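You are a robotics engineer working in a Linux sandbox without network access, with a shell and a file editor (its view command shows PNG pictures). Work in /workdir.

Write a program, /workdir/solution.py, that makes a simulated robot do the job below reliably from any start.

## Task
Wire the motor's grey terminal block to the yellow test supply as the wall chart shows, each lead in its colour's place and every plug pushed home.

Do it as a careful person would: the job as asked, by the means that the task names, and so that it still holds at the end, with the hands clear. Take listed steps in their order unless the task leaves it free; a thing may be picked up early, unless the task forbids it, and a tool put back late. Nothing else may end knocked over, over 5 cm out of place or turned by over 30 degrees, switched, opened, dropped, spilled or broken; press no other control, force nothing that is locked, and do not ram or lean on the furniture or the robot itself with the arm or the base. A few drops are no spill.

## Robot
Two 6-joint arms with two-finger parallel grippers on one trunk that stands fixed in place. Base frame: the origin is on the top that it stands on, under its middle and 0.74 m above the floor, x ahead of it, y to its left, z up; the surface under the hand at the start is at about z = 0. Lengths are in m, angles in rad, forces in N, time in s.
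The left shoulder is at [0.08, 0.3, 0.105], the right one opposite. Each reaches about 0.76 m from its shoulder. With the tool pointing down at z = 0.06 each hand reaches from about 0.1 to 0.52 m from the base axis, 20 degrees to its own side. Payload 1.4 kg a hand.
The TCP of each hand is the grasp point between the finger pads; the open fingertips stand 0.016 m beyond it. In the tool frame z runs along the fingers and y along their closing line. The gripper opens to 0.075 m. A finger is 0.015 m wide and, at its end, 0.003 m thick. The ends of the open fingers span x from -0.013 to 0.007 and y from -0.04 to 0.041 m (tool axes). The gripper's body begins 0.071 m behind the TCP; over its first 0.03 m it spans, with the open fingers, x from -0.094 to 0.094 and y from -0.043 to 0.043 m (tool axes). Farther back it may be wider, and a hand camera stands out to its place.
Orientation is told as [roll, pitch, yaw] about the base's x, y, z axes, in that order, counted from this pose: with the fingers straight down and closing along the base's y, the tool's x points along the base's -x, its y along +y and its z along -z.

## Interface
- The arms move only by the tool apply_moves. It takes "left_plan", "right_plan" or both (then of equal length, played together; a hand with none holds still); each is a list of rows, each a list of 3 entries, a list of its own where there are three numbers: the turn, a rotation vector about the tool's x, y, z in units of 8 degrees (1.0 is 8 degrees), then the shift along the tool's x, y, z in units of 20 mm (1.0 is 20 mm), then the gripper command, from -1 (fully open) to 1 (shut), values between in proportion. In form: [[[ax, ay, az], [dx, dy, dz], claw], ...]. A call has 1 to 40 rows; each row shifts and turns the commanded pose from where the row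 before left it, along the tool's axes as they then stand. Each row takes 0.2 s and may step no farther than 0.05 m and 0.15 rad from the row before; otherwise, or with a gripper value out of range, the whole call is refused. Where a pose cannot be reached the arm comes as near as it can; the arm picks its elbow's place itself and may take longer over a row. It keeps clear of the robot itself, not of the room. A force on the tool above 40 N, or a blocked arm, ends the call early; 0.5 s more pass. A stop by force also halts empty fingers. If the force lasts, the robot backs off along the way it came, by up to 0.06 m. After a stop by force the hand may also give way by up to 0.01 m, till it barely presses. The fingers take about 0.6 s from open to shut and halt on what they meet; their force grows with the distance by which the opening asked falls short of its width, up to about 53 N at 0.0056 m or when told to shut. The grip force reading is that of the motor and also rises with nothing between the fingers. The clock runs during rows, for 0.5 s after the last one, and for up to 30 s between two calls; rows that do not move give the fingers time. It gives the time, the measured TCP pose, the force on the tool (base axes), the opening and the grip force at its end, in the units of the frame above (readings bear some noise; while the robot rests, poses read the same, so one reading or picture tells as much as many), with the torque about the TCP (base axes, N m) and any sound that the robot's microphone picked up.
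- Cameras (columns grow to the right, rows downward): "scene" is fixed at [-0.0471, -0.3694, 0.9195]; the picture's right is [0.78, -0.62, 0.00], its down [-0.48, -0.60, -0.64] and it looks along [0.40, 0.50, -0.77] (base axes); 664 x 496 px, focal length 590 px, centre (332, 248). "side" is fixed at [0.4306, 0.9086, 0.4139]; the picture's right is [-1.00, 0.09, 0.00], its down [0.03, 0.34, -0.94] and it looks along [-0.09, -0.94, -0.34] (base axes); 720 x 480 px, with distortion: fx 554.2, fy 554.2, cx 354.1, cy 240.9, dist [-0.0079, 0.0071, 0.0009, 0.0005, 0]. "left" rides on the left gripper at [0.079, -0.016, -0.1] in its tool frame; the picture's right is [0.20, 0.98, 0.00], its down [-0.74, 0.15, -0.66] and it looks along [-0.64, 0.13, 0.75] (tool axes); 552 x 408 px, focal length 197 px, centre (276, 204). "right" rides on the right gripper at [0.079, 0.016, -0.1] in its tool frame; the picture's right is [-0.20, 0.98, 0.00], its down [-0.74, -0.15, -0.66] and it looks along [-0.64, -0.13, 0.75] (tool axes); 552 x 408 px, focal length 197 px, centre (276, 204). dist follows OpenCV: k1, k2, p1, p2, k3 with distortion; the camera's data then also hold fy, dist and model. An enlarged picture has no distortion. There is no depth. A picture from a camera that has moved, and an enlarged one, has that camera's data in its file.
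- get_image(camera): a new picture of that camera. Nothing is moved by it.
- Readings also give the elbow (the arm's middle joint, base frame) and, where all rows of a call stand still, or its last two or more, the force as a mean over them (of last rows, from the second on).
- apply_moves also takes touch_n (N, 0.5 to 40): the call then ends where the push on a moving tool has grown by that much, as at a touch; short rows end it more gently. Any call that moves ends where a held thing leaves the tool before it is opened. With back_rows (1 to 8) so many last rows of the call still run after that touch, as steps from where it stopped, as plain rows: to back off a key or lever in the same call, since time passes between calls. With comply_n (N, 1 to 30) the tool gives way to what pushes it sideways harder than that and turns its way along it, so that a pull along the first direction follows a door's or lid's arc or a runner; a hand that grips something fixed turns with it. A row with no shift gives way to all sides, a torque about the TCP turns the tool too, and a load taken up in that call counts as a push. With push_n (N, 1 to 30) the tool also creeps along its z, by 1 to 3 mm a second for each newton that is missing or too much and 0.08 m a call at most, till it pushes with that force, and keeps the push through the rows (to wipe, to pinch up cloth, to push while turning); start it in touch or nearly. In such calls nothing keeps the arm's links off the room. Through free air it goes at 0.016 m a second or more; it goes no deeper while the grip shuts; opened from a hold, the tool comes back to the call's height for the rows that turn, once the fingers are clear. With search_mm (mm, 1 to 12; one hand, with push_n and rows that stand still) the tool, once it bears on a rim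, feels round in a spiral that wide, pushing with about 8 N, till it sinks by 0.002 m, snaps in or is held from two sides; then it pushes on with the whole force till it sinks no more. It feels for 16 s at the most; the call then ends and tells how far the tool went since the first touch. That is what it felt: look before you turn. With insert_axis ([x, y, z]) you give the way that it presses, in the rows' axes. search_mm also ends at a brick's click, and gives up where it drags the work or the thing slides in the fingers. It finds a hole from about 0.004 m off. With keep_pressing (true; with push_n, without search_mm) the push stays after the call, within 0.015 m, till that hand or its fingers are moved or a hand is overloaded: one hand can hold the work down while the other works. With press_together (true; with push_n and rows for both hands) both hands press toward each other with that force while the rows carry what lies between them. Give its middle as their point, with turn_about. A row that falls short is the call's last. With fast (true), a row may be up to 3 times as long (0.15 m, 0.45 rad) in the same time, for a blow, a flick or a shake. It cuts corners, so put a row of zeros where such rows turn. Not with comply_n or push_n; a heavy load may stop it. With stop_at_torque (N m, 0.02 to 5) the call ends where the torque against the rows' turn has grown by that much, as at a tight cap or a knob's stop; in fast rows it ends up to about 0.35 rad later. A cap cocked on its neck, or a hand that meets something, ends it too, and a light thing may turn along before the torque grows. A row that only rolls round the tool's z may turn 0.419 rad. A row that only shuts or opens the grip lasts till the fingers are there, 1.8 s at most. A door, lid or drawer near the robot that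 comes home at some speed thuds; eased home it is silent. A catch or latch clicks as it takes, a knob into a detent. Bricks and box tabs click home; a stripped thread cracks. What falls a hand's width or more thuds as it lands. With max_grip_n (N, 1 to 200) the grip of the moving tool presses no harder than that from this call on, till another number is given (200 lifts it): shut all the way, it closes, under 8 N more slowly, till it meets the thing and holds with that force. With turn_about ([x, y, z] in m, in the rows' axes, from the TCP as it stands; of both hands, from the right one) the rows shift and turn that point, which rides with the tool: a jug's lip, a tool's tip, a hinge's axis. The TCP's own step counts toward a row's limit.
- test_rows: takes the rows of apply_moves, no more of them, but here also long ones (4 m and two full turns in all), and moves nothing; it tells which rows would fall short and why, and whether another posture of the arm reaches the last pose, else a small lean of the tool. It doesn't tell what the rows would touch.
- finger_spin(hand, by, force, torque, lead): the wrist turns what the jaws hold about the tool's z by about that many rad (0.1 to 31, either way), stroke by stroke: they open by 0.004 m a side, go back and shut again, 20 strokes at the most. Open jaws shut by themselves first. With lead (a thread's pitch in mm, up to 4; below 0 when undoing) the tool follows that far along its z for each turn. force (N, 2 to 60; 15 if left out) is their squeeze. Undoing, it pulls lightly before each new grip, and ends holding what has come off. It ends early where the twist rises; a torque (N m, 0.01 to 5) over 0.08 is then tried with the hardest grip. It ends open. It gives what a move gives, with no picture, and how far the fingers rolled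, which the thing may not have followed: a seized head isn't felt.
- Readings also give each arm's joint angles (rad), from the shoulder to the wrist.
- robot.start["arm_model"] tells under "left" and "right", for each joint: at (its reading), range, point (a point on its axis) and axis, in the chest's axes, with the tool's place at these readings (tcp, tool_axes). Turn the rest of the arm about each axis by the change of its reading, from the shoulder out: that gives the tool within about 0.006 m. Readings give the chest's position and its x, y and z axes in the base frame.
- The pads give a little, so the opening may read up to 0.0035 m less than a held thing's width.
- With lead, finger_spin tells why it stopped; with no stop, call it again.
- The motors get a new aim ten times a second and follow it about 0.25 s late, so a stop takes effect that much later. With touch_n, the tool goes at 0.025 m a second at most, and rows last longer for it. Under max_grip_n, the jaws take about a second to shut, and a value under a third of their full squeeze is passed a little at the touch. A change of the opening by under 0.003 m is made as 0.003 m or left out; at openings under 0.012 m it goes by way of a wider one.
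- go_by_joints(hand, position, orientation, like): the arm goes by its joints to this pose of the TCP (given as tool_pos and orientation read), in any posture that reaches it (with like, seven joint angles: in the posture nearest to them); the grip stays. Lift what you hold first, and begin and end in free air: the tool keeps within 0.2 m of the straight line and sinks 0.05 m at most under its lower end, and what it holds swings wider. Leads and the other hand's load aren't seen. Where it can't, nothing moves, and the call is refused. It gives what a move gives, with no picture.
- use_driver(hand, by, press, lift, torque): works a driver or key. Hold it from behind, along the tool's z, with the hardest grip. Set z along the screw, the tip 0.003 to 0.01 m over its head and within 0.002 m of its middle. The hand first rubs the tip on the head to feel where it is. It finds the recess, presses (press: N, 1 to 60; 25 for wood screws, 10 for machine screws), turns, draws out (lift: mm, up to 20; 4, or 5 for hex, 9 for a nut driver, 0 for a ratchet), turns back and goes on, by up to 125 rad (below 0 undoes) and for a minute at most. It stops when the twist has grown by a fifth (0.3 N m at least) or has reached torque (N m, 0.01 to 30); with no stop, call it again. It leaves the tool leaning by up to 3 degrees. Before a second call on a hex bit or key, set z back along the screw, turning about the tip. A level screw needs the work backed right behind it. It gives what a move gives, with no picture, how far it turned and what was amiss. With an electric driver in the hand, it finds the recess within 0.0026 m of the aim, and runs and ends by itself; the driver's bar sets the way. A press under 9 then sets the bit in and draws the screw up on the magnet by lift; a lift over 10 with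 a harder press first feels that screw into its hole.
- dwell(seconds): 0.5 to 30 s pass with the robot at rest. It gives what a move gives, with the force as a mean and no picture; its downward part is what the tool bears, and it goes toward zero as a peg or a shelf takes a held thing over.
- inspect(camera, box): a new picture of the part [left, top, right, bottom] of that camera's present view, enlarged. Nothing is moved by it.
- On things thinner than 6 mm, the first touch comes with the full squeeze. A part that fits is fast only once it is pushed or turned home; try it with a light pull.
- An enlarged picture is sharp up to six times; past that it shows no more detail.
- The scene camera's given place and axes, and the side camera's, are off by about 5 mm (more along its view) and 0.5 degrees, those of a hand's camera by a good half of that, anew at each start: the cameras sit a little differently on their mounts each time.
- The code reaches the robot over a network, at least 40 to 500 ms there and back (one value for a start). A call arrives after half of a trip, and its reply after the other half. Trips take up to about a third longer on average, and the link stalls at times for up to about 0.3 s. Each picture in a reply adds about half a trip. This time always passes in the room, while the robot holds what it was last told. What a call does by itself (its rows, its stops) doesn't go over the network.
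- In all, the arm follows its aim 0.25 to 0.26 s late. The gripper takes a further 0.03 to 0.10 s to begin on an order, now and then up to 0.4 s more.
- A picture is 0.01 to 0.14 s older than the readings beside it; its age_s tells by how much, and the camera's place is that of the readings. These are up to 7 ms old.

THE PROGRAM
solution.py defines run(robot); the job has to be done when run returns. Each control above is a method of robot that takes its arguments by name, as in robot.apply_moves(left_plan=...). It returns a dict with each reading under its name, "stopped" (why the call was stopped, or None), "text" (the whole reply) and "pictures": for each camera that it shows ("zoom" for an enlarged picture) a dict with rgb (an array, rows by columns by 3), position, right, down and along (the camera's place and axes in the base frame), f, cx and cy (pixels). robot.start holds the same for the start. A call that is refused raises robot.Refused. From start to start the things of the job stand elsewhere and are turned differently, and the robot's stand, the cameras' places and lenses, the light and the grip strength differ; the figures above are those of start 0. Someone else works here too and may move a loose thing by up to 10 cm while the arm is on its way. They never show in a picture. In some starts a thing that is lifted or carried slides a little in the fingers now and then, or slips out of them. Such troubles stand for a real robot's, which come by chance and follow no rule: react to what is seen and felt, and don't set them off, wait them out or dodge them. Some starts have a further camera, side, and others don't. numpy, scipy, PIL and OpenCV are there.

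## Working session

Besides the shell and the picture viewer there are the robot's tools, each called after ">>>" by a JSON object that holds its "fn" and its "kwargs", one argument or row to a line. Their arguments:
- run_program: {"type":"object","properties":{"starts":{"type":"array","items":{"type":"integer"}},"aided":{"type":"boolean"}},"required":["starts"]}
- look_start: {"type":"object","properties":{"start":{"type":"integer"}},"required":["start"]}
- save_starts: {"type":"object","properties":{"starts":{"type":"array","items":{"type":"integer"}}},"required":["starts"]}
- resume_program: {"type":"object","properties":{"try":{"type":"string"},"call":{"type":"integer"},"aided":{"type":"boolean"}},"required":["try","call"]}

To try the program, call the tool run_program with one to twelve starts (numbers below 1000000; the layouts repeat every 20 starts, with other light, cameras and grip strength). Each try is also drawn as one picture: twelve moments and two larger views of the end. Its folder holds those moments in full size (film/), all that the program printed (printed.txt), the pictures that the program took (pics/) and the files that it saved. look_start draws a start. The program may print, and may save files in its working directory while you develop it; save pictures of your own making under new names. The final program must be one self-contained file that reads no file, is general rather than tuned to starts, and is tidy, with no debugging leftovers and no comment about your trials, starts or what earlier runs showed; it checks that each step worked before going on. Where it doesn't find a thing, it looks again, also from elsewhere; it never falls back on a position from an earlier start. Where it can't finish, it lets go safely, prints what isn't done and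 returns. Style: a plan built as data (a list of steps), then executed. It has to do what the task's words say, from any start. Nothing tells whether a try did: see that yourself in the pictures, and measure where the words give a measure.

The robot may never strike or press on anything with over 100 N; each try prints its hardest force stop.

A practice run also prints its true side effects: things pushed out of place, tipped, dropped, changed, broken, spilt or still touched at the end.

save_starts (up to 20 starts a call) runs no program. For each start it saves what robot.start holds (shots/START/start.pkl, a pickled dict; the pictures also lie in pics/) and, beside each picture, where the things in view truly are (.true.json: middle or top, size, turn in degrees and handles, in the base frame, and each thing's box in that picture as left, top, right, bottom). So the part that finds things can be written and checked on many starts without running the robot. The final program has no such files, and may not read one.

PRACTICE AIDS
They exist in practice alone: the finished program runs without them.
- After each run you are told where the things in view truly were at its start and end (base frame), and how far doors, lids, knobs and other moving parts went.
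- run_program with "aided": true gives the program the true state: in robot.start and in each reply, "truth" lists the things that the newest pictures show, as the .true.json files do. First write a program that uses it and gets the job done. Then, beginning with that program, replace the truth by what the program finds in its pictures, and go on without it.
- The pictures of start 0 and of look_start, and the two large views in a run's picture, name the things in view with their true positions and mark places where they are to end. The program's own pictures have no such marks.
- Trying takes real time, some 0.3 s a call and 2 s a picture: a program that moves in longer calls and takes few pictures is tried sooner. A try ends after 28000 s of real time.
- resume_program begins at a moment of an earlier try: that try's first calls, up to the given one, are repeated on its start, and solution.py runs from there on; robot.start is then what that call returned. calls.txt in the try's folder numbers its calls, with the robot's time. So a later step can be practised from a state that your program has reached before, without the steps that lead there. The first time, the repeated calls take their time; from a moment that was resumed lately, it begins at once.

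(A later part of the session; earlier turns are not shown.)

```bash
cd /workdir && cat src/g_handler.py
```

```text
# ---------------------------------------------------------------------------- handling the leads

Grasp = namedtuple('Grasp', 'cost joints opening tilt')
Find = namedtuple('Find', 'plug grasp crossed')


def axes_around(axis):
    """Steep tool axes whose fingers close across this axis, and the axis' tilt in their plane."""
    first = unit(np.cross(UP, axis) + [1e-3, 0, 0])
    swing, tilt = grid(np.radians(np.arange(0, 360, 10)), np.radians(np.arange(-120, 121, 7.5)))
    y = unit(np.outer(np.cos(swing), first) + np.outer(np.sin(swing), np.cross(axis, first)))
    across = np.cross(y, axis)
    axes = stack(np.outer(np.sin(tilt), axis) + np.cos(tilt)[:, None] * across, y,
                 np.outer(np.cos(tilt), axis) - np.sin(tilt)[:, None] * across)
    steep = axes[:, 2, 2] < -0.7
    return Rotation.from_matrix(axes[steep]).as_matrix(), tilt[steep]


def spaced(points, gap, count):
    """The first points that keep this gap from one another."""
    chosen = []
    for point in points:
        if len(chosen) < count and all(np.linalg.norm((point - other)[:2]) > gap for other in chosen):
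            chosen.append(point)
    return chosen


class Handler(Worker):
    """Picks plugs up, and moves leads by their cords."""

    def __init__(self, robot, hand):
        super().__init__(robot, hand)
        self.colour = self.held = self.cord_side = None
        self.tried = {colour: [] for colour in COLOURS}

    def anchor(self, colour):
        """Where the lead is plugged in, or None."""
        names = [name for name, plugged in self.bench.plugged.items() if plugged == colour]
        return self.bench.socket(names[0]) + 0.011 * UP if names else None

    def tension(self, colour, points, trail=0.0):
        """How far the points lie beyond what the lead easily spans, held so far from its loose end."""
        anchor = self.anchor(colour)
        if anchor is None:
            return np.zeros(points.shape[:-1])
        return np.maximum(np.linalg.norm(points - anchor, axis=-1) - 0.8 * (CORD_LENGTH - trail), 0)

    def crowding(self, points, colour, reach):
        """How near the leads of other colours lie to each of the points, from 0 to 1."""
        leads = np.vstack([self.leads[other] for other in COLOURS if other != colour] + [[9, 9, 9]])
        return np.maximum(1 - cKDTree(leads[:, :2]).query(points[..., :2])[0] / reach, 0)

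    def failures(self, colour, points):
        """How often the lead was reached for at each of the points, and still lies there."""
        return sum(np.linalg.norm((points - other)[..., :2], axis=-1) < 0.015 for other in self.tried[colour])

    def clutter(self, views, middle, reach):
        """The views' masks, and for each colour the points that its lead takes up."""
        paints = [paint(view, self.white, view.scale(middle)) for view in views]
        points = {colour: hull(views, [masks[colour] for masks in paints], middle, reach) for colour in COLOURS}
        return paints, {colour: some[self.bench.space(some) > 0.003] for colour, some in points.items()}

    def examine(self, colour, guess):
        """The plug near the guess with its best grasp, or None if there is no plug."""
        for count in (3, 4):
            views = self.look_around(guess, 0.055, count)
            if len(views) < 2:
                continue
            paints, clutter = self.clutter(views, guess, 0.05)
            plug, quality, sure = fit_plug(views, [masks[colour] for masks in paints], guess)
            if quality < 0.5:
                return None
            if quality > 0.66 and sure > 0.7:
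                for own in {colour, 'black'}:
                    clutter[own] = clutter[own][~np.any([plug.covers(view, clutter[own]) for view in views], 0)]
                if abs(plug.axis[2]) < 0.15 and plug.middle[2] < BODY_RADIUS + 0.006:
                    plug = Plug(np.r_[plug.middle[:2], BODY_RADIUS], unit(plug.axis * [1, 1, 0]), plug.boss)
                points = np.vstack(list(clutter.values()))
                over = from_segment(points, plug.along(0) + 0.007 * UP, plug.tip() + 0.004 * UP) < 0.006
                return Find(plug, self.plan_grasp(plug, points), over.sum() > 8)
            guess = plug.middle
        return None

    def find_plugs(self, colour):
        """The lead's loose plugs, as far as they are found."""
        known = [self.bench.socket(name) for name in self.bench.plugged]
        finds, loose = [], 2 if self.anchor(colour) is None else 1
        for guess in self.guesses[colour][:4]:
            find = self.examine(colour, guess) if len(finds) < loose else None
            if find and all(np.linalg.norm((find.plug.middle - other)[:2]) > 0.012 for other in known):
                known.append(find.plug.middle)
                finds.append(find)
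        return finds

    def best_grasp(self, point, axes, tilts, cost, clutter, openings):
        """Of the tool's axes with the pads at the point, the cheapest with room for the fingers."""
        arm = self.arm
        places = point - apply(axes, PAD)
        ends = stack(*grid(FINGER[0, 1:3], (-0.01, 0.01), FINGER[0, 0]))
        sunk = np.maximum(-(places[:, None] + ends @ np.swapaxes(axes, 1, 2))[..., 2].min(1), 0)
        places = places + sunk[:, None] * UP
        q = arm.inverse(places, axes)
        margin = np.minimum(arm.margin(q), arm.margin(arm.inverse(places + 0.03 * UP, axes)))
        cost = (cost + 2 * (1 + axes[:, 2, 2]) + 2 * np.abs(axes[:, 2, 1]) + 150 * sunk
                + 5 * np.maximum(0.12 - margin, 0) + 3 * np.maximum(1.1 - q[:, 2], 0))
        best = None
        usable = np.flatnonzero((margin > 0.04) & (sunk < 0.0035))
        for k, (worse, opening) in product(usable[np.argsort(cost[usable])][:150], enumerate(openings)):
            outline = arm.outline(q[k], opening)
            room = min(self.bench.clearance(outline), outline[-len(PALM):, 2].min() - 0.012)
            caught = fingers_meet((clutter - places[k]) @ axes[k], opening, 0.0015).sum()
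            total = cost[k] + 0.4 * worse + caught / 8 + 300 * max(0.005 - room, 0)
            if room > 0.0015 and caught < 16 and (best is None or total < best.cost):
                best = Grasp(total, q[k], opening, tilts[k])
        return best

    def plan_grasp(self, plug, clutter):
        """How to take the plug by its rear end, or None."""
        axes, tilts = axes_around(plug.axis)
        boss = plug.outlet() - np.outer((0, 0.004, 0.008), plug.boss) - 0.8 * BOSS_RADIUS * plug.axis
        free = ~fingers_meet((boss - plug.along(HOLD)) @ axes + PAD, 0.02, 0).any(1)
        cost = 0.25 * np.abs(tilts - 0.26) + 0.8 * (1 - np.abs(axes[:, :, 1] @ plug.boss))
        return self.best_grasp(plug.along(HOLD), axes[free], tilts[free], cost[free], clutter, (0.026, 0.021))

    def way_up(self, q):
        """The steepest way up that keeps in the plane of the fingers."""
        closing = self.arm.forward(q)[1][:, 1]
        return unit(UP - closing[2] * closing)

    def reach_for(self, grasp):
        self.arm.grip(grasp.opening)
        self.approach(grasp.joints, 0.07 * self.way_up(grasp.joints), stop=0.03)

    def close_on(self, q):
        """From just above, bring the open fingers down to q and shut them; returns the width."""
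        arm, up = self.arm, self.way_up(q)
        place, axes = arm.forward(q)
        goal = place + axes @ PAD
        arm.settle(arm.shifted(q, 0.026 * up))
        for within, above in ((0.001, 0.006), (0.0006, -0.005 if goal[2] < 0.011 else 0)):
            arm.trim(PAD, goal, up, within)
            arm.glide(arm.line(arm.aim, up * ((goal - arm.place_of(PAD))[2] / up[2] + above), step=0.006))
        return arm.grip(0, 20)

    def rise(self, height, aside=0 * UP):
        """Lift the fingers' ends to this height."""
        q = self.arm.joints()
        lift = max(height - self.arm.place_of(PAD)[2], 0.005)
        self.arm.glide(self.arm.line(q, lift * self.way_up(q) + aside))

    def take(self, colour, find):
        """Grip the plug by its rear end."""
        arm, (plug, grasp, _) = self.arm, find
        self.reach_for(grasp)
        view = self.camera.zoom(plug.middle, 0.035)
        seen, quality = refit_plug(view, paint(view, self.white, view.scale(plug.middle))[colour], plug)
        if quality < 0.45:
            raise Trouble('the plug has moved')
        place, axes = arm.forward(grasp.joints)
        spin = turn(2, heading(seen.axis) - heading(plug.axis))
        q = arm.inverse(seen.along(HOLD) + spin @ (place - plug.along(HOLD)), spin @ axes)
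        if arm.margin(q) < 0.01:
            raise Trouble('the plug is out of reach')
        self.close_on(q)
        self.check_grip()
        self.colour, self.cord_side = colour, np.sign(plug.boss @ axes[:, 1])
        self.take_hold(held_plug(np.array([grasp.tilt, 0, 0, HOLD, 0])))

    def pick(self, colour, find):
        """Take the plug and lift it, drawing it from under a cord that crosses it."""
        self.tried[colour].append(find.plug.middle)
        self.take(colour, find)
        back = -0.045 * find.plug.axis * [1, 1, 0]
        if find.crossed and self.bench.clearance(self.arm.outline(self.arm.aim, 0.013) + back + 0.015 * UP) > 0.005:
            self.rise(find.plug.middle[2] + 0.015, back)
        self.rise(max(0.09, find.plug.middle[2] + 0.05))
        self.check_grip()
        self.tried[colour].pop()

    def take_hold(self, held):
        self.held = held
        self.load = np.array([held.tip(), held.along(BODY_LENGTH)])

    def check_grip(self):
        if not 0.0095 < self.arm.reading('grip_width') < 0.0142:
            raise Trouble('the plug is not between the fingers')

    def follow_cord(self, colour, plug):
        """The lead's points and how far along it they lie from the plug, or from a loose end."""
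        points, anchor = self.leads[colour], self.anchor(colour)
        if len(points) < 10:
            raise Trouble('the lead is not found')
        gaps = distance_matrix(points, points)
        steps = gaps * np.where(gaps > 0.012, 3, 1)

        def along(start):
            away = np.linalg.norm((points - start)[:, :2], axis=1)
            return away.min() + dijkstra(steps, indices=np.argmin(away))

        if plug:
            return points, along(plug.outlet())
        reach = along(points[np.argmax((gaps < 0.1).sum(1))] if anchor is None else anchor)
        return points, along(points[np.argmax(reach * (reach < 1.2 * CORD_LENGTH))])

    def plan_pinch(self, colour, guess):
        """How to take the cord near the guess, or None."""
        views = self.look_around(guess, 0.045)
        if len(views) < 2:
            return None
        clutter = self.clutter(views, guess, 0.04)[1]
        own, grasps = clutter.pop(colour), []
        away = np.linalg.norm((own - guess)[:, :2], axis=1)
        for point in spaced(own[np.argsort(away)][:np.sum(away < 0.025)], 0.006, 10):
            near = own[np.linalg.norm((own - point)[:, :2], axis=1) < 0.009]
            middle = near.mean(0)
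            spreads, ways = np.linalg.eigh(np.cov(near[:, :2].T, bias=True))
            if len(near) < 10 or spreads[0] > 0.0022 ** 2 or spreads[1] < 0.0035 ** 2:
                continue
            axis = np.r_[ways[:, 1], 0]
            others = np.vstack([*clutter.values(), own[np.abs((own - middle) @ np.cross(UP, axis)) > 0.006]])
            axes, tilts = axes_around(axis)
            cost = 20 * np.linalg.norm((middle - guess)[:2]) + 4 * np.abs(axes[:, 2, 1])
            pad = np.r_[middle[:2], max(middle[2] - 0.004, BODY_RADIUS)]
            grasps.append(self.best_grasp(pad, axes, tilts, cost, others, (0.02,)))
        return min(filter(None, grasps), key=lambda grasp: grasp.cost, default=None)

    def fetch(self, colour, plug):
        """Take the cord near a plug that cannot be taken itself, and lay that end down in the open."""
        arm = self.arm
        points, trails = self.follow_cord(colour, plug)
        out = np.linalg.norm(points - arm.base, axis=1)
        cost = (10 * np.abs(trails - 0.06) + 100 * np.maximum(0.035 - trails, 0)
                + 60 * np.maximum(np.abs(out - 0.33) - 0.16, 0) + 100 * np.maximum(0.025 - self.bench.space(points), 0)
                + self.crowding(points, colour, 0.02) + self.failures(colour, points))
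        for guess in spaced(points[np.argsort(cost)], 0.03, 3):
            self.tried[colour].append(guess)
            grasp = self.plan_pinch(colour, guess)
            if grasp:
                break
        else:
            raise Trouble('the cord cannot be taken')
        trail = min(trails[np.argmin(np.linalg.norm(points - guess, axis=1))], CORD_LENGTH / 2)
        self.reach_for(grasp)
        if not 0.001 < self.close_on(grasp.joints) < 0.0055:
            raise Trouble('the cord is not between the fingers')
        self.colour = colour
        self.rise(min(trail, 0.08) + 0.07)
        self.lay_down(trail)

    def lay_down(self, trail=0.0):
        """Put down in the open the plug that is held, or that trails the fingers by so much cord."""
        arm, bench, colour = self.arm, self.bench, self.colour
        out, yaw, way = grid(np.arange(0.2, 0.39, 0.03), np.radians(np.arange(-90, 91, 6)), np.arange(8) * np.pi / 4)
        spots = arm.base + out[:, None] * level(yaw)
        hang = min(trail, 0.08)
        ends, above = spots + hang * level(way), spots + (hang + 0.06) * UP
        rest = self.anchor(colour)
        rest = np.vstack([self.leads[colour], arm.place_of(PAD)]).mean(0) if rest is None else rest
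        axes = turn(2, yaw + arm.aim[5]) @ HANG
        low = 0.012 + 0 * yaw if self.held is None else np.maximum(0.012, 0.003 - axes[:, 2] @ (self.held.tip() - PAD))
        q = arm.inverse(ends + low[:, None] * UP - apply(axes, PAD), axes)
        cost = (40 * np.maximum(0.07 - bench.space(spots), 0) + 60 * np.maximum(0.05 - bench.space(ends), 0)
                + 2 * self.crowding(spots, colour, 0.06) + 30 * self.tension(colour, above, trail)
                + 4 * np.linalg.norm(spots - bench.middle(), axis=1) + 1.5 * np.linalg.norm(spots - arm.place_of(PAD), axis=1)
                - 0.5 * dot(level(way), unit(rest - spots)) + 20 * np.maximum(0.1 - arm.margin(q), 0))
        best = np.argmin(cost)
        self.approach(q[best], above[best] - ends[best])
        self.let_go()

    def let_go(self):
        self.arm.relax()
        self.arm.grip(0.026)
        self.held, self.colour, self.load = None, None, np.zeros((0, 3))
        self.rise(max(0.09, self.arm.place_of(PAD)[2] + 0.04))

    def recover(self):
        """Lay down what the hand still holds, or else set it down where it is, and lift the hand."""
        arm = self.arm
        if self.colour and arm.reading('grip_width') > 0.001:
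            with suppress(Trouble, arm.robot.Refused):
                self.rise(0.12)
                return self.lay_down()
            with suppress(Trouble, arm.robot.Refused):
                arm.glide(arm.line(arm.joints(), -max(self.room(arm.joints(), layer=0), 0.002) * UP))
        with suppress(Trouble, arm.robot.Refused):
            self.let_go()
```

```bash
cd /workdir && cat src/f_job.py src/e_bench.py
```

```text
# ---------------------------------------------------------------------------- looking around

SURVEY_BOXES = ((38, 0, 276, 176), (276, 0, 514, 176))


class Worker:
    """An arm with its camera: moves clear of things, looks, and calibrates itself."""

    def __init__(self, robot, hand):
        self.arm = Arm(robot, hand)
        self.camera = Camera(self.arm)
        self.bench = Bench(self.arm)
        self.sightings = []
        self.tips = self.white = self.tour = None
        self.load = np.zeros((0, 3))
        self.leads, self.guesses = {}, {}
        self.arm.jump(self.arm.joints())

    def room(self, q, opening=None, layer=0.04):
        """The distance of the hand and its load from the solids and from a layer of loose things."""
        place, axes = self.arm.forward(q)
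        points = np.concatenate([self.arm.outline(q, self.arm.opening if opening is None else opening),
                                 place[..., None, :] + self.load @ np.swapaxes(axes, -1, -2)], -2)
        return np.minimum(self.bench.clearance(points), points[..., 2].min(-1) - layer)

    def travel(self, goal, step=0.04):
        """Go to the goal through free air, arching over what is in the way."""
        arm, start = self.arm, self.arm.aim
        share = np.linspace(0, 1, 13)[:, None]
        wanted = min(0.03, self.room(start) - 0.002, self.room(goal) - 0.002)
        least = min(0.04, arm.margin(start), arm.margin(goal))
        arch = np.minimum(1, 4 * np.minimum(share, 1 - share))
        best = None
        for rise, outward in sorted(product((0, 0.08, 0.16, 0.3, -0.1), (0, 0.15, 0.3, 0.5)), key=np.linalg.norm):
            way = start + share * (goal - start) - arch * np.array([0, rise, outward, 0, 0, 0])
            lack = max(wanted - self.room(way).min(), 0) + max(least - arm.margin(way).min(), 0) / 4
            if best is None or lack < best[0] - 1e-4:
                best = lack, way
        if best[0] > 0.02:
            raise Trouble('there is no free way')
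        arm.play(arm.through(*best[1][3::3], step=step) + [goal])
        if np.linalg.norm(arm.pose()[0] - arm.forward(goal)[0]) > 0.04:
            raise Trouble('the hand is held back')

    def viewpoints(self, target, distance, rows=(80, 120)):
        """Joints from which the target shows in the free part of the picture, and the lines of sight."""
        roll, pitch, swing, row = grid(np.radians(np.arange(-90, 91, 22.5)), np.radians(np.arange(-60, 31, 10)),
                                       np.radians([-20, 0, 20]), rows)
        offset, turned = self.camera.mount()
        slopes = self.camera.whole.slopes(stack(WIDTH / 2, row))
        sight = unit(stack(slopes[:, 0], slopes[:, 1], 1.0)) @ turned.T
        axes = turn(2, heading(target - self.arm.base)) @ turn(1, pitch) @ turn(0, swing) @ turn(2, roll) @ HANG
        q = self.arm.inverse(target - apply(axes, offset + distance * sight), axes)
        sights = apply(axes, sight)
        usable = (self.arm.margin(q) > 0.08) & (sights[:, 2] < -0.65)
        usable[usable] = self.room(q[usable]) > 0.02
        return q[usable], sights[usable]

    def approach(self, q, shift, stop=0.0):
        """Travel to q shifted by so much, and come in straight until stop is left of the way."""
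        near = self.arm.shifted(q, unit(shift) * stop)
        path = self.arm.line(near, shift - unit(shift) * stop)
        self.travel(path[-1])
        self.arm.glide(path[::-1])

    def look_at(self, target, distance, sight=-UP, square=0.0, unlike=()):
        """Bring the camera to see the target, as nearly along this line of sight as it can.

        With square, the picture's width is kept across the bench; unlike are lines of sight to keep
        away from. Returns the line of sight, or None if it did not get there.
        """
        around = target + np.vstack([0.015 * level(np.arange(6) * np.pi / 3), 0 * UP]) + 0.002 * UP
        for stretch in (1, 1.25, 1.5, 2):
            q, sights = self.viewpoints(target, distance * stretch)
            if not len(q):
                continue
            eyes, axes = self.camera.pose(q)
            hidden = self.bench.hides(eyes[:, None], around).mean(-1)
            cost = (np.linalg.norm(sights - sight, axis=1) + 0.15 * np.linalg.norm(q - self.arm.aim, axis=1)
                    + square * np.abs(axes[:, 0, 0]) + 4 * hidden)
            for other in unlike:
                cost += 3 * np.maximum(0.6 - np.linalg.norm(sights - other, axis=1), 0)
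            for best in np.argsort(cost)[:9:4]:
                with suppress(Trouble):
                    self.travel(q[best])
                    return sights[best]
        return None

    def look_around(self, target, half_height, count=3):
        """Enlarged views of the target from different sides."""
        self.arm.grip(0)
        views, sights = [], []
        for angle in heading(target - self.arm.base) + np.arange(count) * 2 * np.pi / count:
            sight = self.look_at(target, 0.2, unit(0.4 * level(angle) - UP), unlike=sights)
            if sight is not None:
                sights.append(sight)
                views.append(self.camera.zoom(target, half_height))
        return views

    def find_row(self, row, guesses):
        """Look at the guessed places until the whole row of sockets is seen."""
        for guess in guesses:
            for aside in (0, 0.4, -0.4):
                if self.look_at(np.r_[guess[:2], row.top], 0.22, unit(np.array([0.5, aside, -1])), square=2) is None:
                    break
                view = self.camera.take((96, 0, 456, 266))
                points = dark_spots(view, row.top, row.radius)
                around = points[:, None] + 0.012 * level(np.arange(12) * np.pi / 6)
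                _, green, blue = np.moveaxis(sample(blur(view.rgb, 1), view.project(around)), -1, 0)
                yellow = np.sum(blue < 0.6 * green, axis=1) >= 3
                points = points[yellow == (row is self.bench.supply)]
                gaps = np.linalg.norm(points[:, None] - points, axis=2)
                points = points[(np.abs(gaps - row.pitch) < 0.25 * row.pitch).any(1)]
                if not len(points):
                    continue
                points, guess = points[np.argsort(-points[:, 1])], points.mean(0)
                steps = np.diff(points, axis=0)
                if len(points) == row.count and np.abs(steps - steps.mean(0)).max() < 0.2 * row.pitch:
                    row.pose = np.r_[guess, heading(steps.mean(0))]
                    return
        raise Trouble('the sockets are not found')

    def sight_rows(self, view):
        """Note the known sockets and holes that the view shows."""
        for row in self.bench.rows():
            for spot in dark_spots(view, row.top, row.radius):
                misses = np.linalg.norm(row.points() - spot, axis=1)
                if misses.min() < 0.35 * row.pitch:
                    self.sightings.append((row, np.argmin(misses), view.read, view.slopes(view.project(spot))))

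    def adjust(self):
        """Fit the joints' errors, the camera's mount and the rows to all sightings."""
        arm, camera, rows = self.arm, self.camera, self.bench.rows()
        owners, places, reads, slopes = zip(*self.sightings)
        firsts = np.cumsum([0] + [row.count for row in rows])
        index = [firsts[rows.index(row)] + place for row, place in zip(owners, places)]
        reads, slopes = np.array(reads), np.array(slopes)
        spread = np.r_[0.002, [0.05] * 5, [0.01] * 4, [0.003] * 3, [0.006] * 3]
        usual = np.r_[USUAL_ERRORS, np.zeros(6)]
        before = np.array([row.pose for row in rows])
        before[:, 2] = [row.top for row in rows]

        def misses(x):
            poses = x[16:].reshape(-1, 4)
            points = np.vstack([row.points(pose) for row, pose in zip(rows, poses)])[index]
            place, axes = camera.pose(reads + arm.error(reads, x[:10]), x[10:16])
            local = np.einsum('ni,nij->nj', points - place, axes)
            parts = [(local[:, :2] - slopes * local[:, 2:]) / 0.0006, (x[:16] - usual) / spread,
                     (poses - before) / [0.05, 0.05, 0.0004, 0.3]]
            if self.tips is not None:
                offset, turned = camera.mount(x[10:16])
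                local = (FINGERTIPS - offset) @ turned
                parts.append((local[:, :2] - self.tips * local[:, 2:]) / 0.0003)
            return np.concatenate([part.ravel() for part in parts])

        guess = np.r_[arm.errors, camera.errors, before.ravel()]
        x = least_squares(misses, guess, loss='soft_l1', f_scale=2, x_scale=0.01).x
        asked = arm.aim - arm.error(arm.aim - arm.error(arm.aim))
        arm.errors, camera.errors = x[:10], x[10:16]
        arm.aim = asked + arm.error(asked)
        for row, pose in zip(rows, x[16:].reshape(-1, 4)):
            row.pose = pose
        return 0.0006 * np.median(np.abs(misses(x)[:slopes.size]))

    def calibrate(self):
        """See the sockets from many postures, and the fingertips with them."""
        targets = [self.bench.socket(name) for name in ('N', 'F2', 'B2')]
        options = np.vstack([self.viewpoints(target, distance, rows=(100,))[0]
                             for target in targets for distance in (0.18, 0.25)])
        chosen = [self.arm.aim]
        for _ in range(12):
            gaps = np.linalg.norm((options[:, None] - np.array(chosen)) * [2, 1, 1, 1, 1, 0.5], axis=2)
            chosen.append(options[np.argmax(gaps.min(1))])
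        views, left = [], chosen[1:]
        while left:
            with suppress(Trouble):
                self.travel(left.pop(np.argmin([np.abs(q - self.arm.aim).max() for q in left])))
                views.append(self.camera.take(WIDE_BOX))
                self.sight_rows(views[-1])
            if len(self.sightings) > 4:
                self.adjust()
        self.tips = fingertips(views)
        self.white = self.bench.white(views)
        if len(self.sightings) < 15 or self.adjust() > 0.0015:
            raise Trouble('the pictures of the sockets do not agree')

    def survey_poses(self, ground):
        """A few postures from which all these points on the bench are seen well."""
        arm = self.arm
        yaw, out, high, pitch, roll = grid(np.radians(np.arange(-135, 136, 15)), np.arange(0.1, 0.5, 0.08),
                                           (0.14, 0.2), np.radians([-45, -25, 0, 20]), np.radians([-80, 0, 80]))
        q = arm.inverse(arm.base + out[:, None] * level(yaw) + np.outer(high, UP),
                        turn(2, yaw) @ turn(1, pitch) @ turn(2, roll) @ HANG)
        q = q[arm.margin(q) > 0.08]
        q = q[self.room(q, 0) > 0.035]
        place, axes = self.camera.pose(q)
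        way = ground - place[:, None]
        local = way @ axes
        pixels = self.camera.whole.centre + self.camera.whole.focal * local[..., :2] / np.maximum(local[..., 2:], 1e-3)
        seen = (np.abs(pixels - [276, 88]) < [225, 78]).all(-1) & (local[..., 2] > 0)
        seen &= ~self.bench.hides(place[:, None], ground)
        quality = seen * np.clip((-unit(way)[..., 2] - 0.5) / 0.25, 0, 1) * np.clip((0.45 - local[..., 2]) / 0.12, 0, 1)
        poses, covered = [], np.zeros(len(ground))
        while True:
            gains = np.maximum(quality - covered, 0).sum(1)
            if gains.max() < 0.015 * len(ground):
                return sorted(poses, key=lambda joints: joints[0])
            poses.append(q[np.argmax(gains)])
            covered = np.maximum(covered, quality[np.argmax(gains)])

    def survey(self):
        """Look over the bench; note where the leads lie and, the likeliest first, where plugs may."""
        bench = self.bench
        if self.tour is None:
            ground = bench.middle() + stack(*grid(np.arange(-0.22, 0.22, 0.025), np.arange(-0.38, 0.36, 0.025)), 0.005)
            self.tour = self.survey_poses(ground[bench.space(ground) > 0.01])
        if abs(self.tour[-1][0] - self.arm.aim[0]) < abs(self.tour[0][0] - self.arm.aim[0]):
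            self.tour.reverse()
        self.arm.grip(0)
        views = []
        for q in self.tour:
            with suppress(Trouble):
                self.travel(q)
                views += [self.camera.take(box) for box in SURVEY_BOXES]
        paints = [paint(view, self.white, view.focal / 0.27) for view in views]
        for colour in COLOURS:
            lead, fits = [], []
            for view, masks in zip(views, paints):
                rows, columns = np.nonzero(blur(masks[colour], 1.5)[::4, ::4] > 0.75)
                points = view.at_height(4.0 * stack(columns, rows), 0.004)
                lead.append(points[self.seen_well(view, points)])
                points = lumps(view, masks[colour], 0.008, 0.0038, 0.011)
                fits += [fit_plug([view], [masks[colour]], point) for point in points[self.seen_well(view, points)]]
            self.leads[colour] = np.unique(np.round(np.vstack(lead) / 0.004), axis=0) * 0.004
            self.guesses[colour] = []
            for plug, quality, sure in sorted(fits, key=lambda fit: -fit[1] - 0.05 * min(fit[2], 2)):
                if quality > 0.55 and all(np.linalg.norm((plug.middle - other)[:2]) > 0.018
                                          for other in self.guesses[colour]):
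                    self.guesses[colour].append(plug.middle)
        return views, paints

    def seen_well(self, view, points):
        steep = unit(view.place - points)[:, 2] > 0.5
        return steep & self.bench.on_bench(points) & self.bench.shows(view, points)

    def find_racks(self, views, paints):
        """Find the wooden racks in the survey, and take their holes into the calibration."""
        bench, masks = self.bench, [blur(masks['wood'], 2) for masks in paints]
        points = [lumps(view, mask, RACK_TOP, 0.008, 0.025) for view, mask in zip(views, masks)]
        points = np.vstack([some[self.seen_well(view, some)] for view, some in zip(views, points)])
        fits = []
        while len(points):
            fits.append(fit_rack(views, masks, points[0]))
            pose = fits[-1][0]
            points = points[1:][Solid(pose, pose[3], RACK_LENGTH, RACK_WIDTH, RACK_TOP).distance(points[1:]) > 0.02]
        for pose, quality in sorted(fits, key=lambda fit: -fit[1]):
            if quality > 0.68 and all(np.linalg.norm(pose[:2] - rack.pose[:2]) > 0.1 for rack in bench.racks):
                bench.racks.append(Row(4, RACK_PITCH, RACK_TOP, RACK_HOLE))
                bench.racks[-1].pose = pose
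        if not bench.racks:
            raise Trouble('no rack is found')
        for rack in bench.racks:
            for view in self.look_around(rack.pose[:3], 0.075, count=4):
                self.sight_rows(view)
        self.adjust()


def locate_supply(robot):
    """Roughly where the scene camera shows yellow things on the bench, the largest first."""
    view = View(robot.start['pictures']['scene'])
    hue, saturation, value = cv2.split(cv2.cvtColor(cv2.GaussianBlur(view.rgb, (0, 0), 1), cv2.COLOR_RGB2HSV))
    yellow = np.uint8((hue >= 17) & (hue <= 35) & (saturation > 150) & (value > 60))
    _, _, stats, middles = cv2.connectedComponentsWithStats(cv2.morphologyEx(yellow, cv2.MORPH_OPEN, np.ones((5, 5))))
    points = view.at_height(middles[1:][np.argsort(-stats[1:, cv2.CC_STAT_AREA])], 0.7 * SUPPLY_TOP)
    return [point for point in points if 0.2 < point[0] < 0.6 and abs(point[1]) < 0.8]


def park(arm):
    """Draw the hand back and up, turned to its own side."""
    yaw = 0.7 * arm.side
    arm.jump(arm.inverse(arm.base + 0.22 * level(yaw) + 0.2 * UP, turn(2, yaw) @ turn(1, -0.4) @ HANG))


# ---------------------------------------------------------------------------- the bench

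class Row:
    """Evenly spaced sockets or holes, counted from the left. The pose is x, y, z and heading."""

    def __init__(self, count, pitch, top, radius):
        self.count, self.pitch, self.top, self.radius = count, pitch, top, radius
        self.pose = None

    def points(self, pose=None):
        pose = self.pose if pose is None else pose
        return pose[:3] + np.outer(self.pitch * (np.arange(self.count) - (self.count - 1) / 2), level(pose[3]))

    def solid(self, length, before, behind):
        """The box around the row: so long, and reaching so far to the robot and away from it."""
        middle = self.pose[:3] + level(self.pose[3] + np.pi / 2) * (behind - before) / 2
        return Solid(middle, self.pose[3], length, before + behind, self.pose[2])


class Solid:
    """An upright box that stands on the bench."""

    def __init__(self, middle, angle, length, width, top):
        self.middle, self.axes = np.r_[middle[:2], top / 2], turn(2, angle)
        self.half = np.array([length, width, top]) / 2

    def distance(self, points):
        beyond = np.abs((points - self.middle) @ self.axes) - self.half
        return np.linalg.norm(np.maximum(beyond, 0), axis=-1) + np.minimum(beyond.max(-1), 0)

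    def hides(self, eye, points):
        """Whether the box lies between the eye and each of the points."""
        start, way = (eye - self.middle) @ self.axes, (points - eye) @ self.axes + 1e-9
        near, far = (-self.half - start) / way, (self.half - start) / way
        enter, leave = np.minimum(near, far).max(-1), np.maximum(near, far).min(-1)
        return (enter < leave) & (enter < 1) & (leave > 0)


class Bench:
    """What stands fixed around the arm."""

    def __init__(self, arm):
        self.supply = Row(3, SOCKET_PITCH, SUPPLY_TOP, DISC_RADIUS)
        self.block = Row(5, SOCKET_PITCH, BLOCK_TOP, DISC_RADIUS)
        self.racks = []
        self.plugged = {}
        self.body = [Solid(arm.base, 0, 0.08, 0.08, 0.16), Solid(np.array([-0.2, 0]), 0, 0.49, 0.09, 0.5)]
        self.other_arm = Solid(arm.base * [1, -1, 1], 0, 0.2, 0.2, 0.45)

    def rows(self):
        return [row for row in (self.supply, self.block, *self.racks) if row.pose is not None]

    def socket(self, name):
        return np.vstack([self.supply.points(), self.block.points()])[SOCKETS.index(name)]

    def white(self, views):
        """The tint that the grey block's top has in these views."""
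        top = self.block.points()[:, None] + 0.013 * level(np.arange(8) * np.pi / 4)
        values = np.concatenate([sample(tints(view.rgb), view.project(top), np.nan) for view in views]).reshape(-1, 3)
        return np.median(values[values[:, 2] < np.log(235), :2], axis=0)

    def boxes(self):
        """The idle arm, the supply, the block, the motor, the wall and the rear of the next workplace."""
        solids = [self.other_arm]
        if self.supply.pose is not None:
            solids.append(self.supply.solid(0.147, 0.045, 0.04))
        if self.block.pose is not None:
            middle, angle = self.block.pose[:3], self.block.pose[3]
            ahead = level(angle + np.pi / 2)
            solids += [self.block.solid(0.23, 0.045, 0.04),
                       Solid(middle + 0.15 * ahead, angle, 0.2, 0.16, 0.135),
                       Solid(middle + 0.37 * ahead, angle, 2.0, 0.2, 1.0),
                       Solid(middle + 0.17 * ahead + 0.54 * level(angle), angle, 0.6, 0.2, 0.3)]
        return solids

    def solids(self):
        plugs = [Solid(self.socket(name), 0, 0.018, 0.018, self.socket(name)[2] + BODY_LENGTH)
                 for name in self.plugged]
        racks = [rack.solid(RACK_LENGTH, RACK_WIDTH / 2, RACK_WIDTH / 2) for rack in self.racks]
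        return self.boxes() + racks + plugs

    def clearance(self, points):
        """The least distance of each set of points from the solids."""
        return np.min([solid.distance(points).min(-1) for solid in self.solids()], axis=0)

    def space(self, points):
        """The distance of each point from the solids and from the robot's body."""
        return np.min([solid.distance(points) for solid in self.body + self.solids()], axis=0)

    def front(self):
        """The level way from the sockets toward the robot."""
        return level(self.block.pose[3] - np.pi / 2)

    def middle(self):
        """The middle of the open part of the bench before the sockets."""
        return (self.supply.pose[:3] + self.block.pose[:3]) / 2 * [1, 1, 0] + 0.16 * self.front()

    def on_bench(self, points):
        """Which of the points lie in that open part."""
        local = (points - self.middle()) @ turn(2, heading(self.front()))
        return (np.abs(local[..., :2]) < [0.24, 0.4]).all(-1) & np.all(
            [solid.distance(points) > 0 for solid in self.body + self.boxes()], 0)

    def hides(self, eye, points):
        return np.any([solid.hides(eye, points) for solid in self.body + self.solids()], 0)

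    def shows(self, view, points):
        """Which of the points lie in the view's picture with no fixed thing before them."""
        pixels = view.project(points)
        inside = ((pixels > 0) & (pixels < np.array(view.rgb.shape[1::-1]) - 1)).all(-1)
        return inside & ~np.any([solid.hides(view.place, points) for solid in self.body + self.boxes()], 0)


def fit_rack(views, masks, guess):
    """The pose of the rack that the wood masks show near the guess, and how well it fits."""
    along, across = np.linspace(-0.06, 0.06, 7), np.array([-0.006, 0.006])
    edge = np.r_[[(x, side * RACK_WIDTH / 2, 0) for x in along for side in (-1, 1)],
                 [(side * RACK_LENGTH / 2, y, 0) for y in across for side in (-1, 1, -1, 1)]]
    ways = np.trunc(edge / [RACK_LENGTH / 2, RACK_WIDTH / 2, 1] * 1.001)

    def score(x):
        inner, outer = (stack(x[:, 0], x[:, 1], RACK_TOP)[:, None] + (edge + step * ways) @ turn(2, -x[:, 2])
                        for step in (-0.004, 0.004))
        steps = np.array([sample(mask, view.project(inner), np.nan) - np.minimum(*(
            sample(mask, view.project(outer * [1, 1, level]), np.nan) for level in (0, 1)))
            for view, mask in zip(views, masks)])
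        return (np.nansum(steps, 0) / np.maximum(np.isfinite(steps).sum(0), 1)).mean(-1)

    angle, shift = grid(np.radians(np.arange(0, 180, 6)), np.arange(-0.07, 0.071, 0.01))
    best, quality = search(score, np.c_[guess[:2] + shift[:, None] * level(angle)[:, :2], angle], [0.005, 0.005, 0.05])
    return np.r_[best[:2], RACK_TOP, best[2]], quality
```

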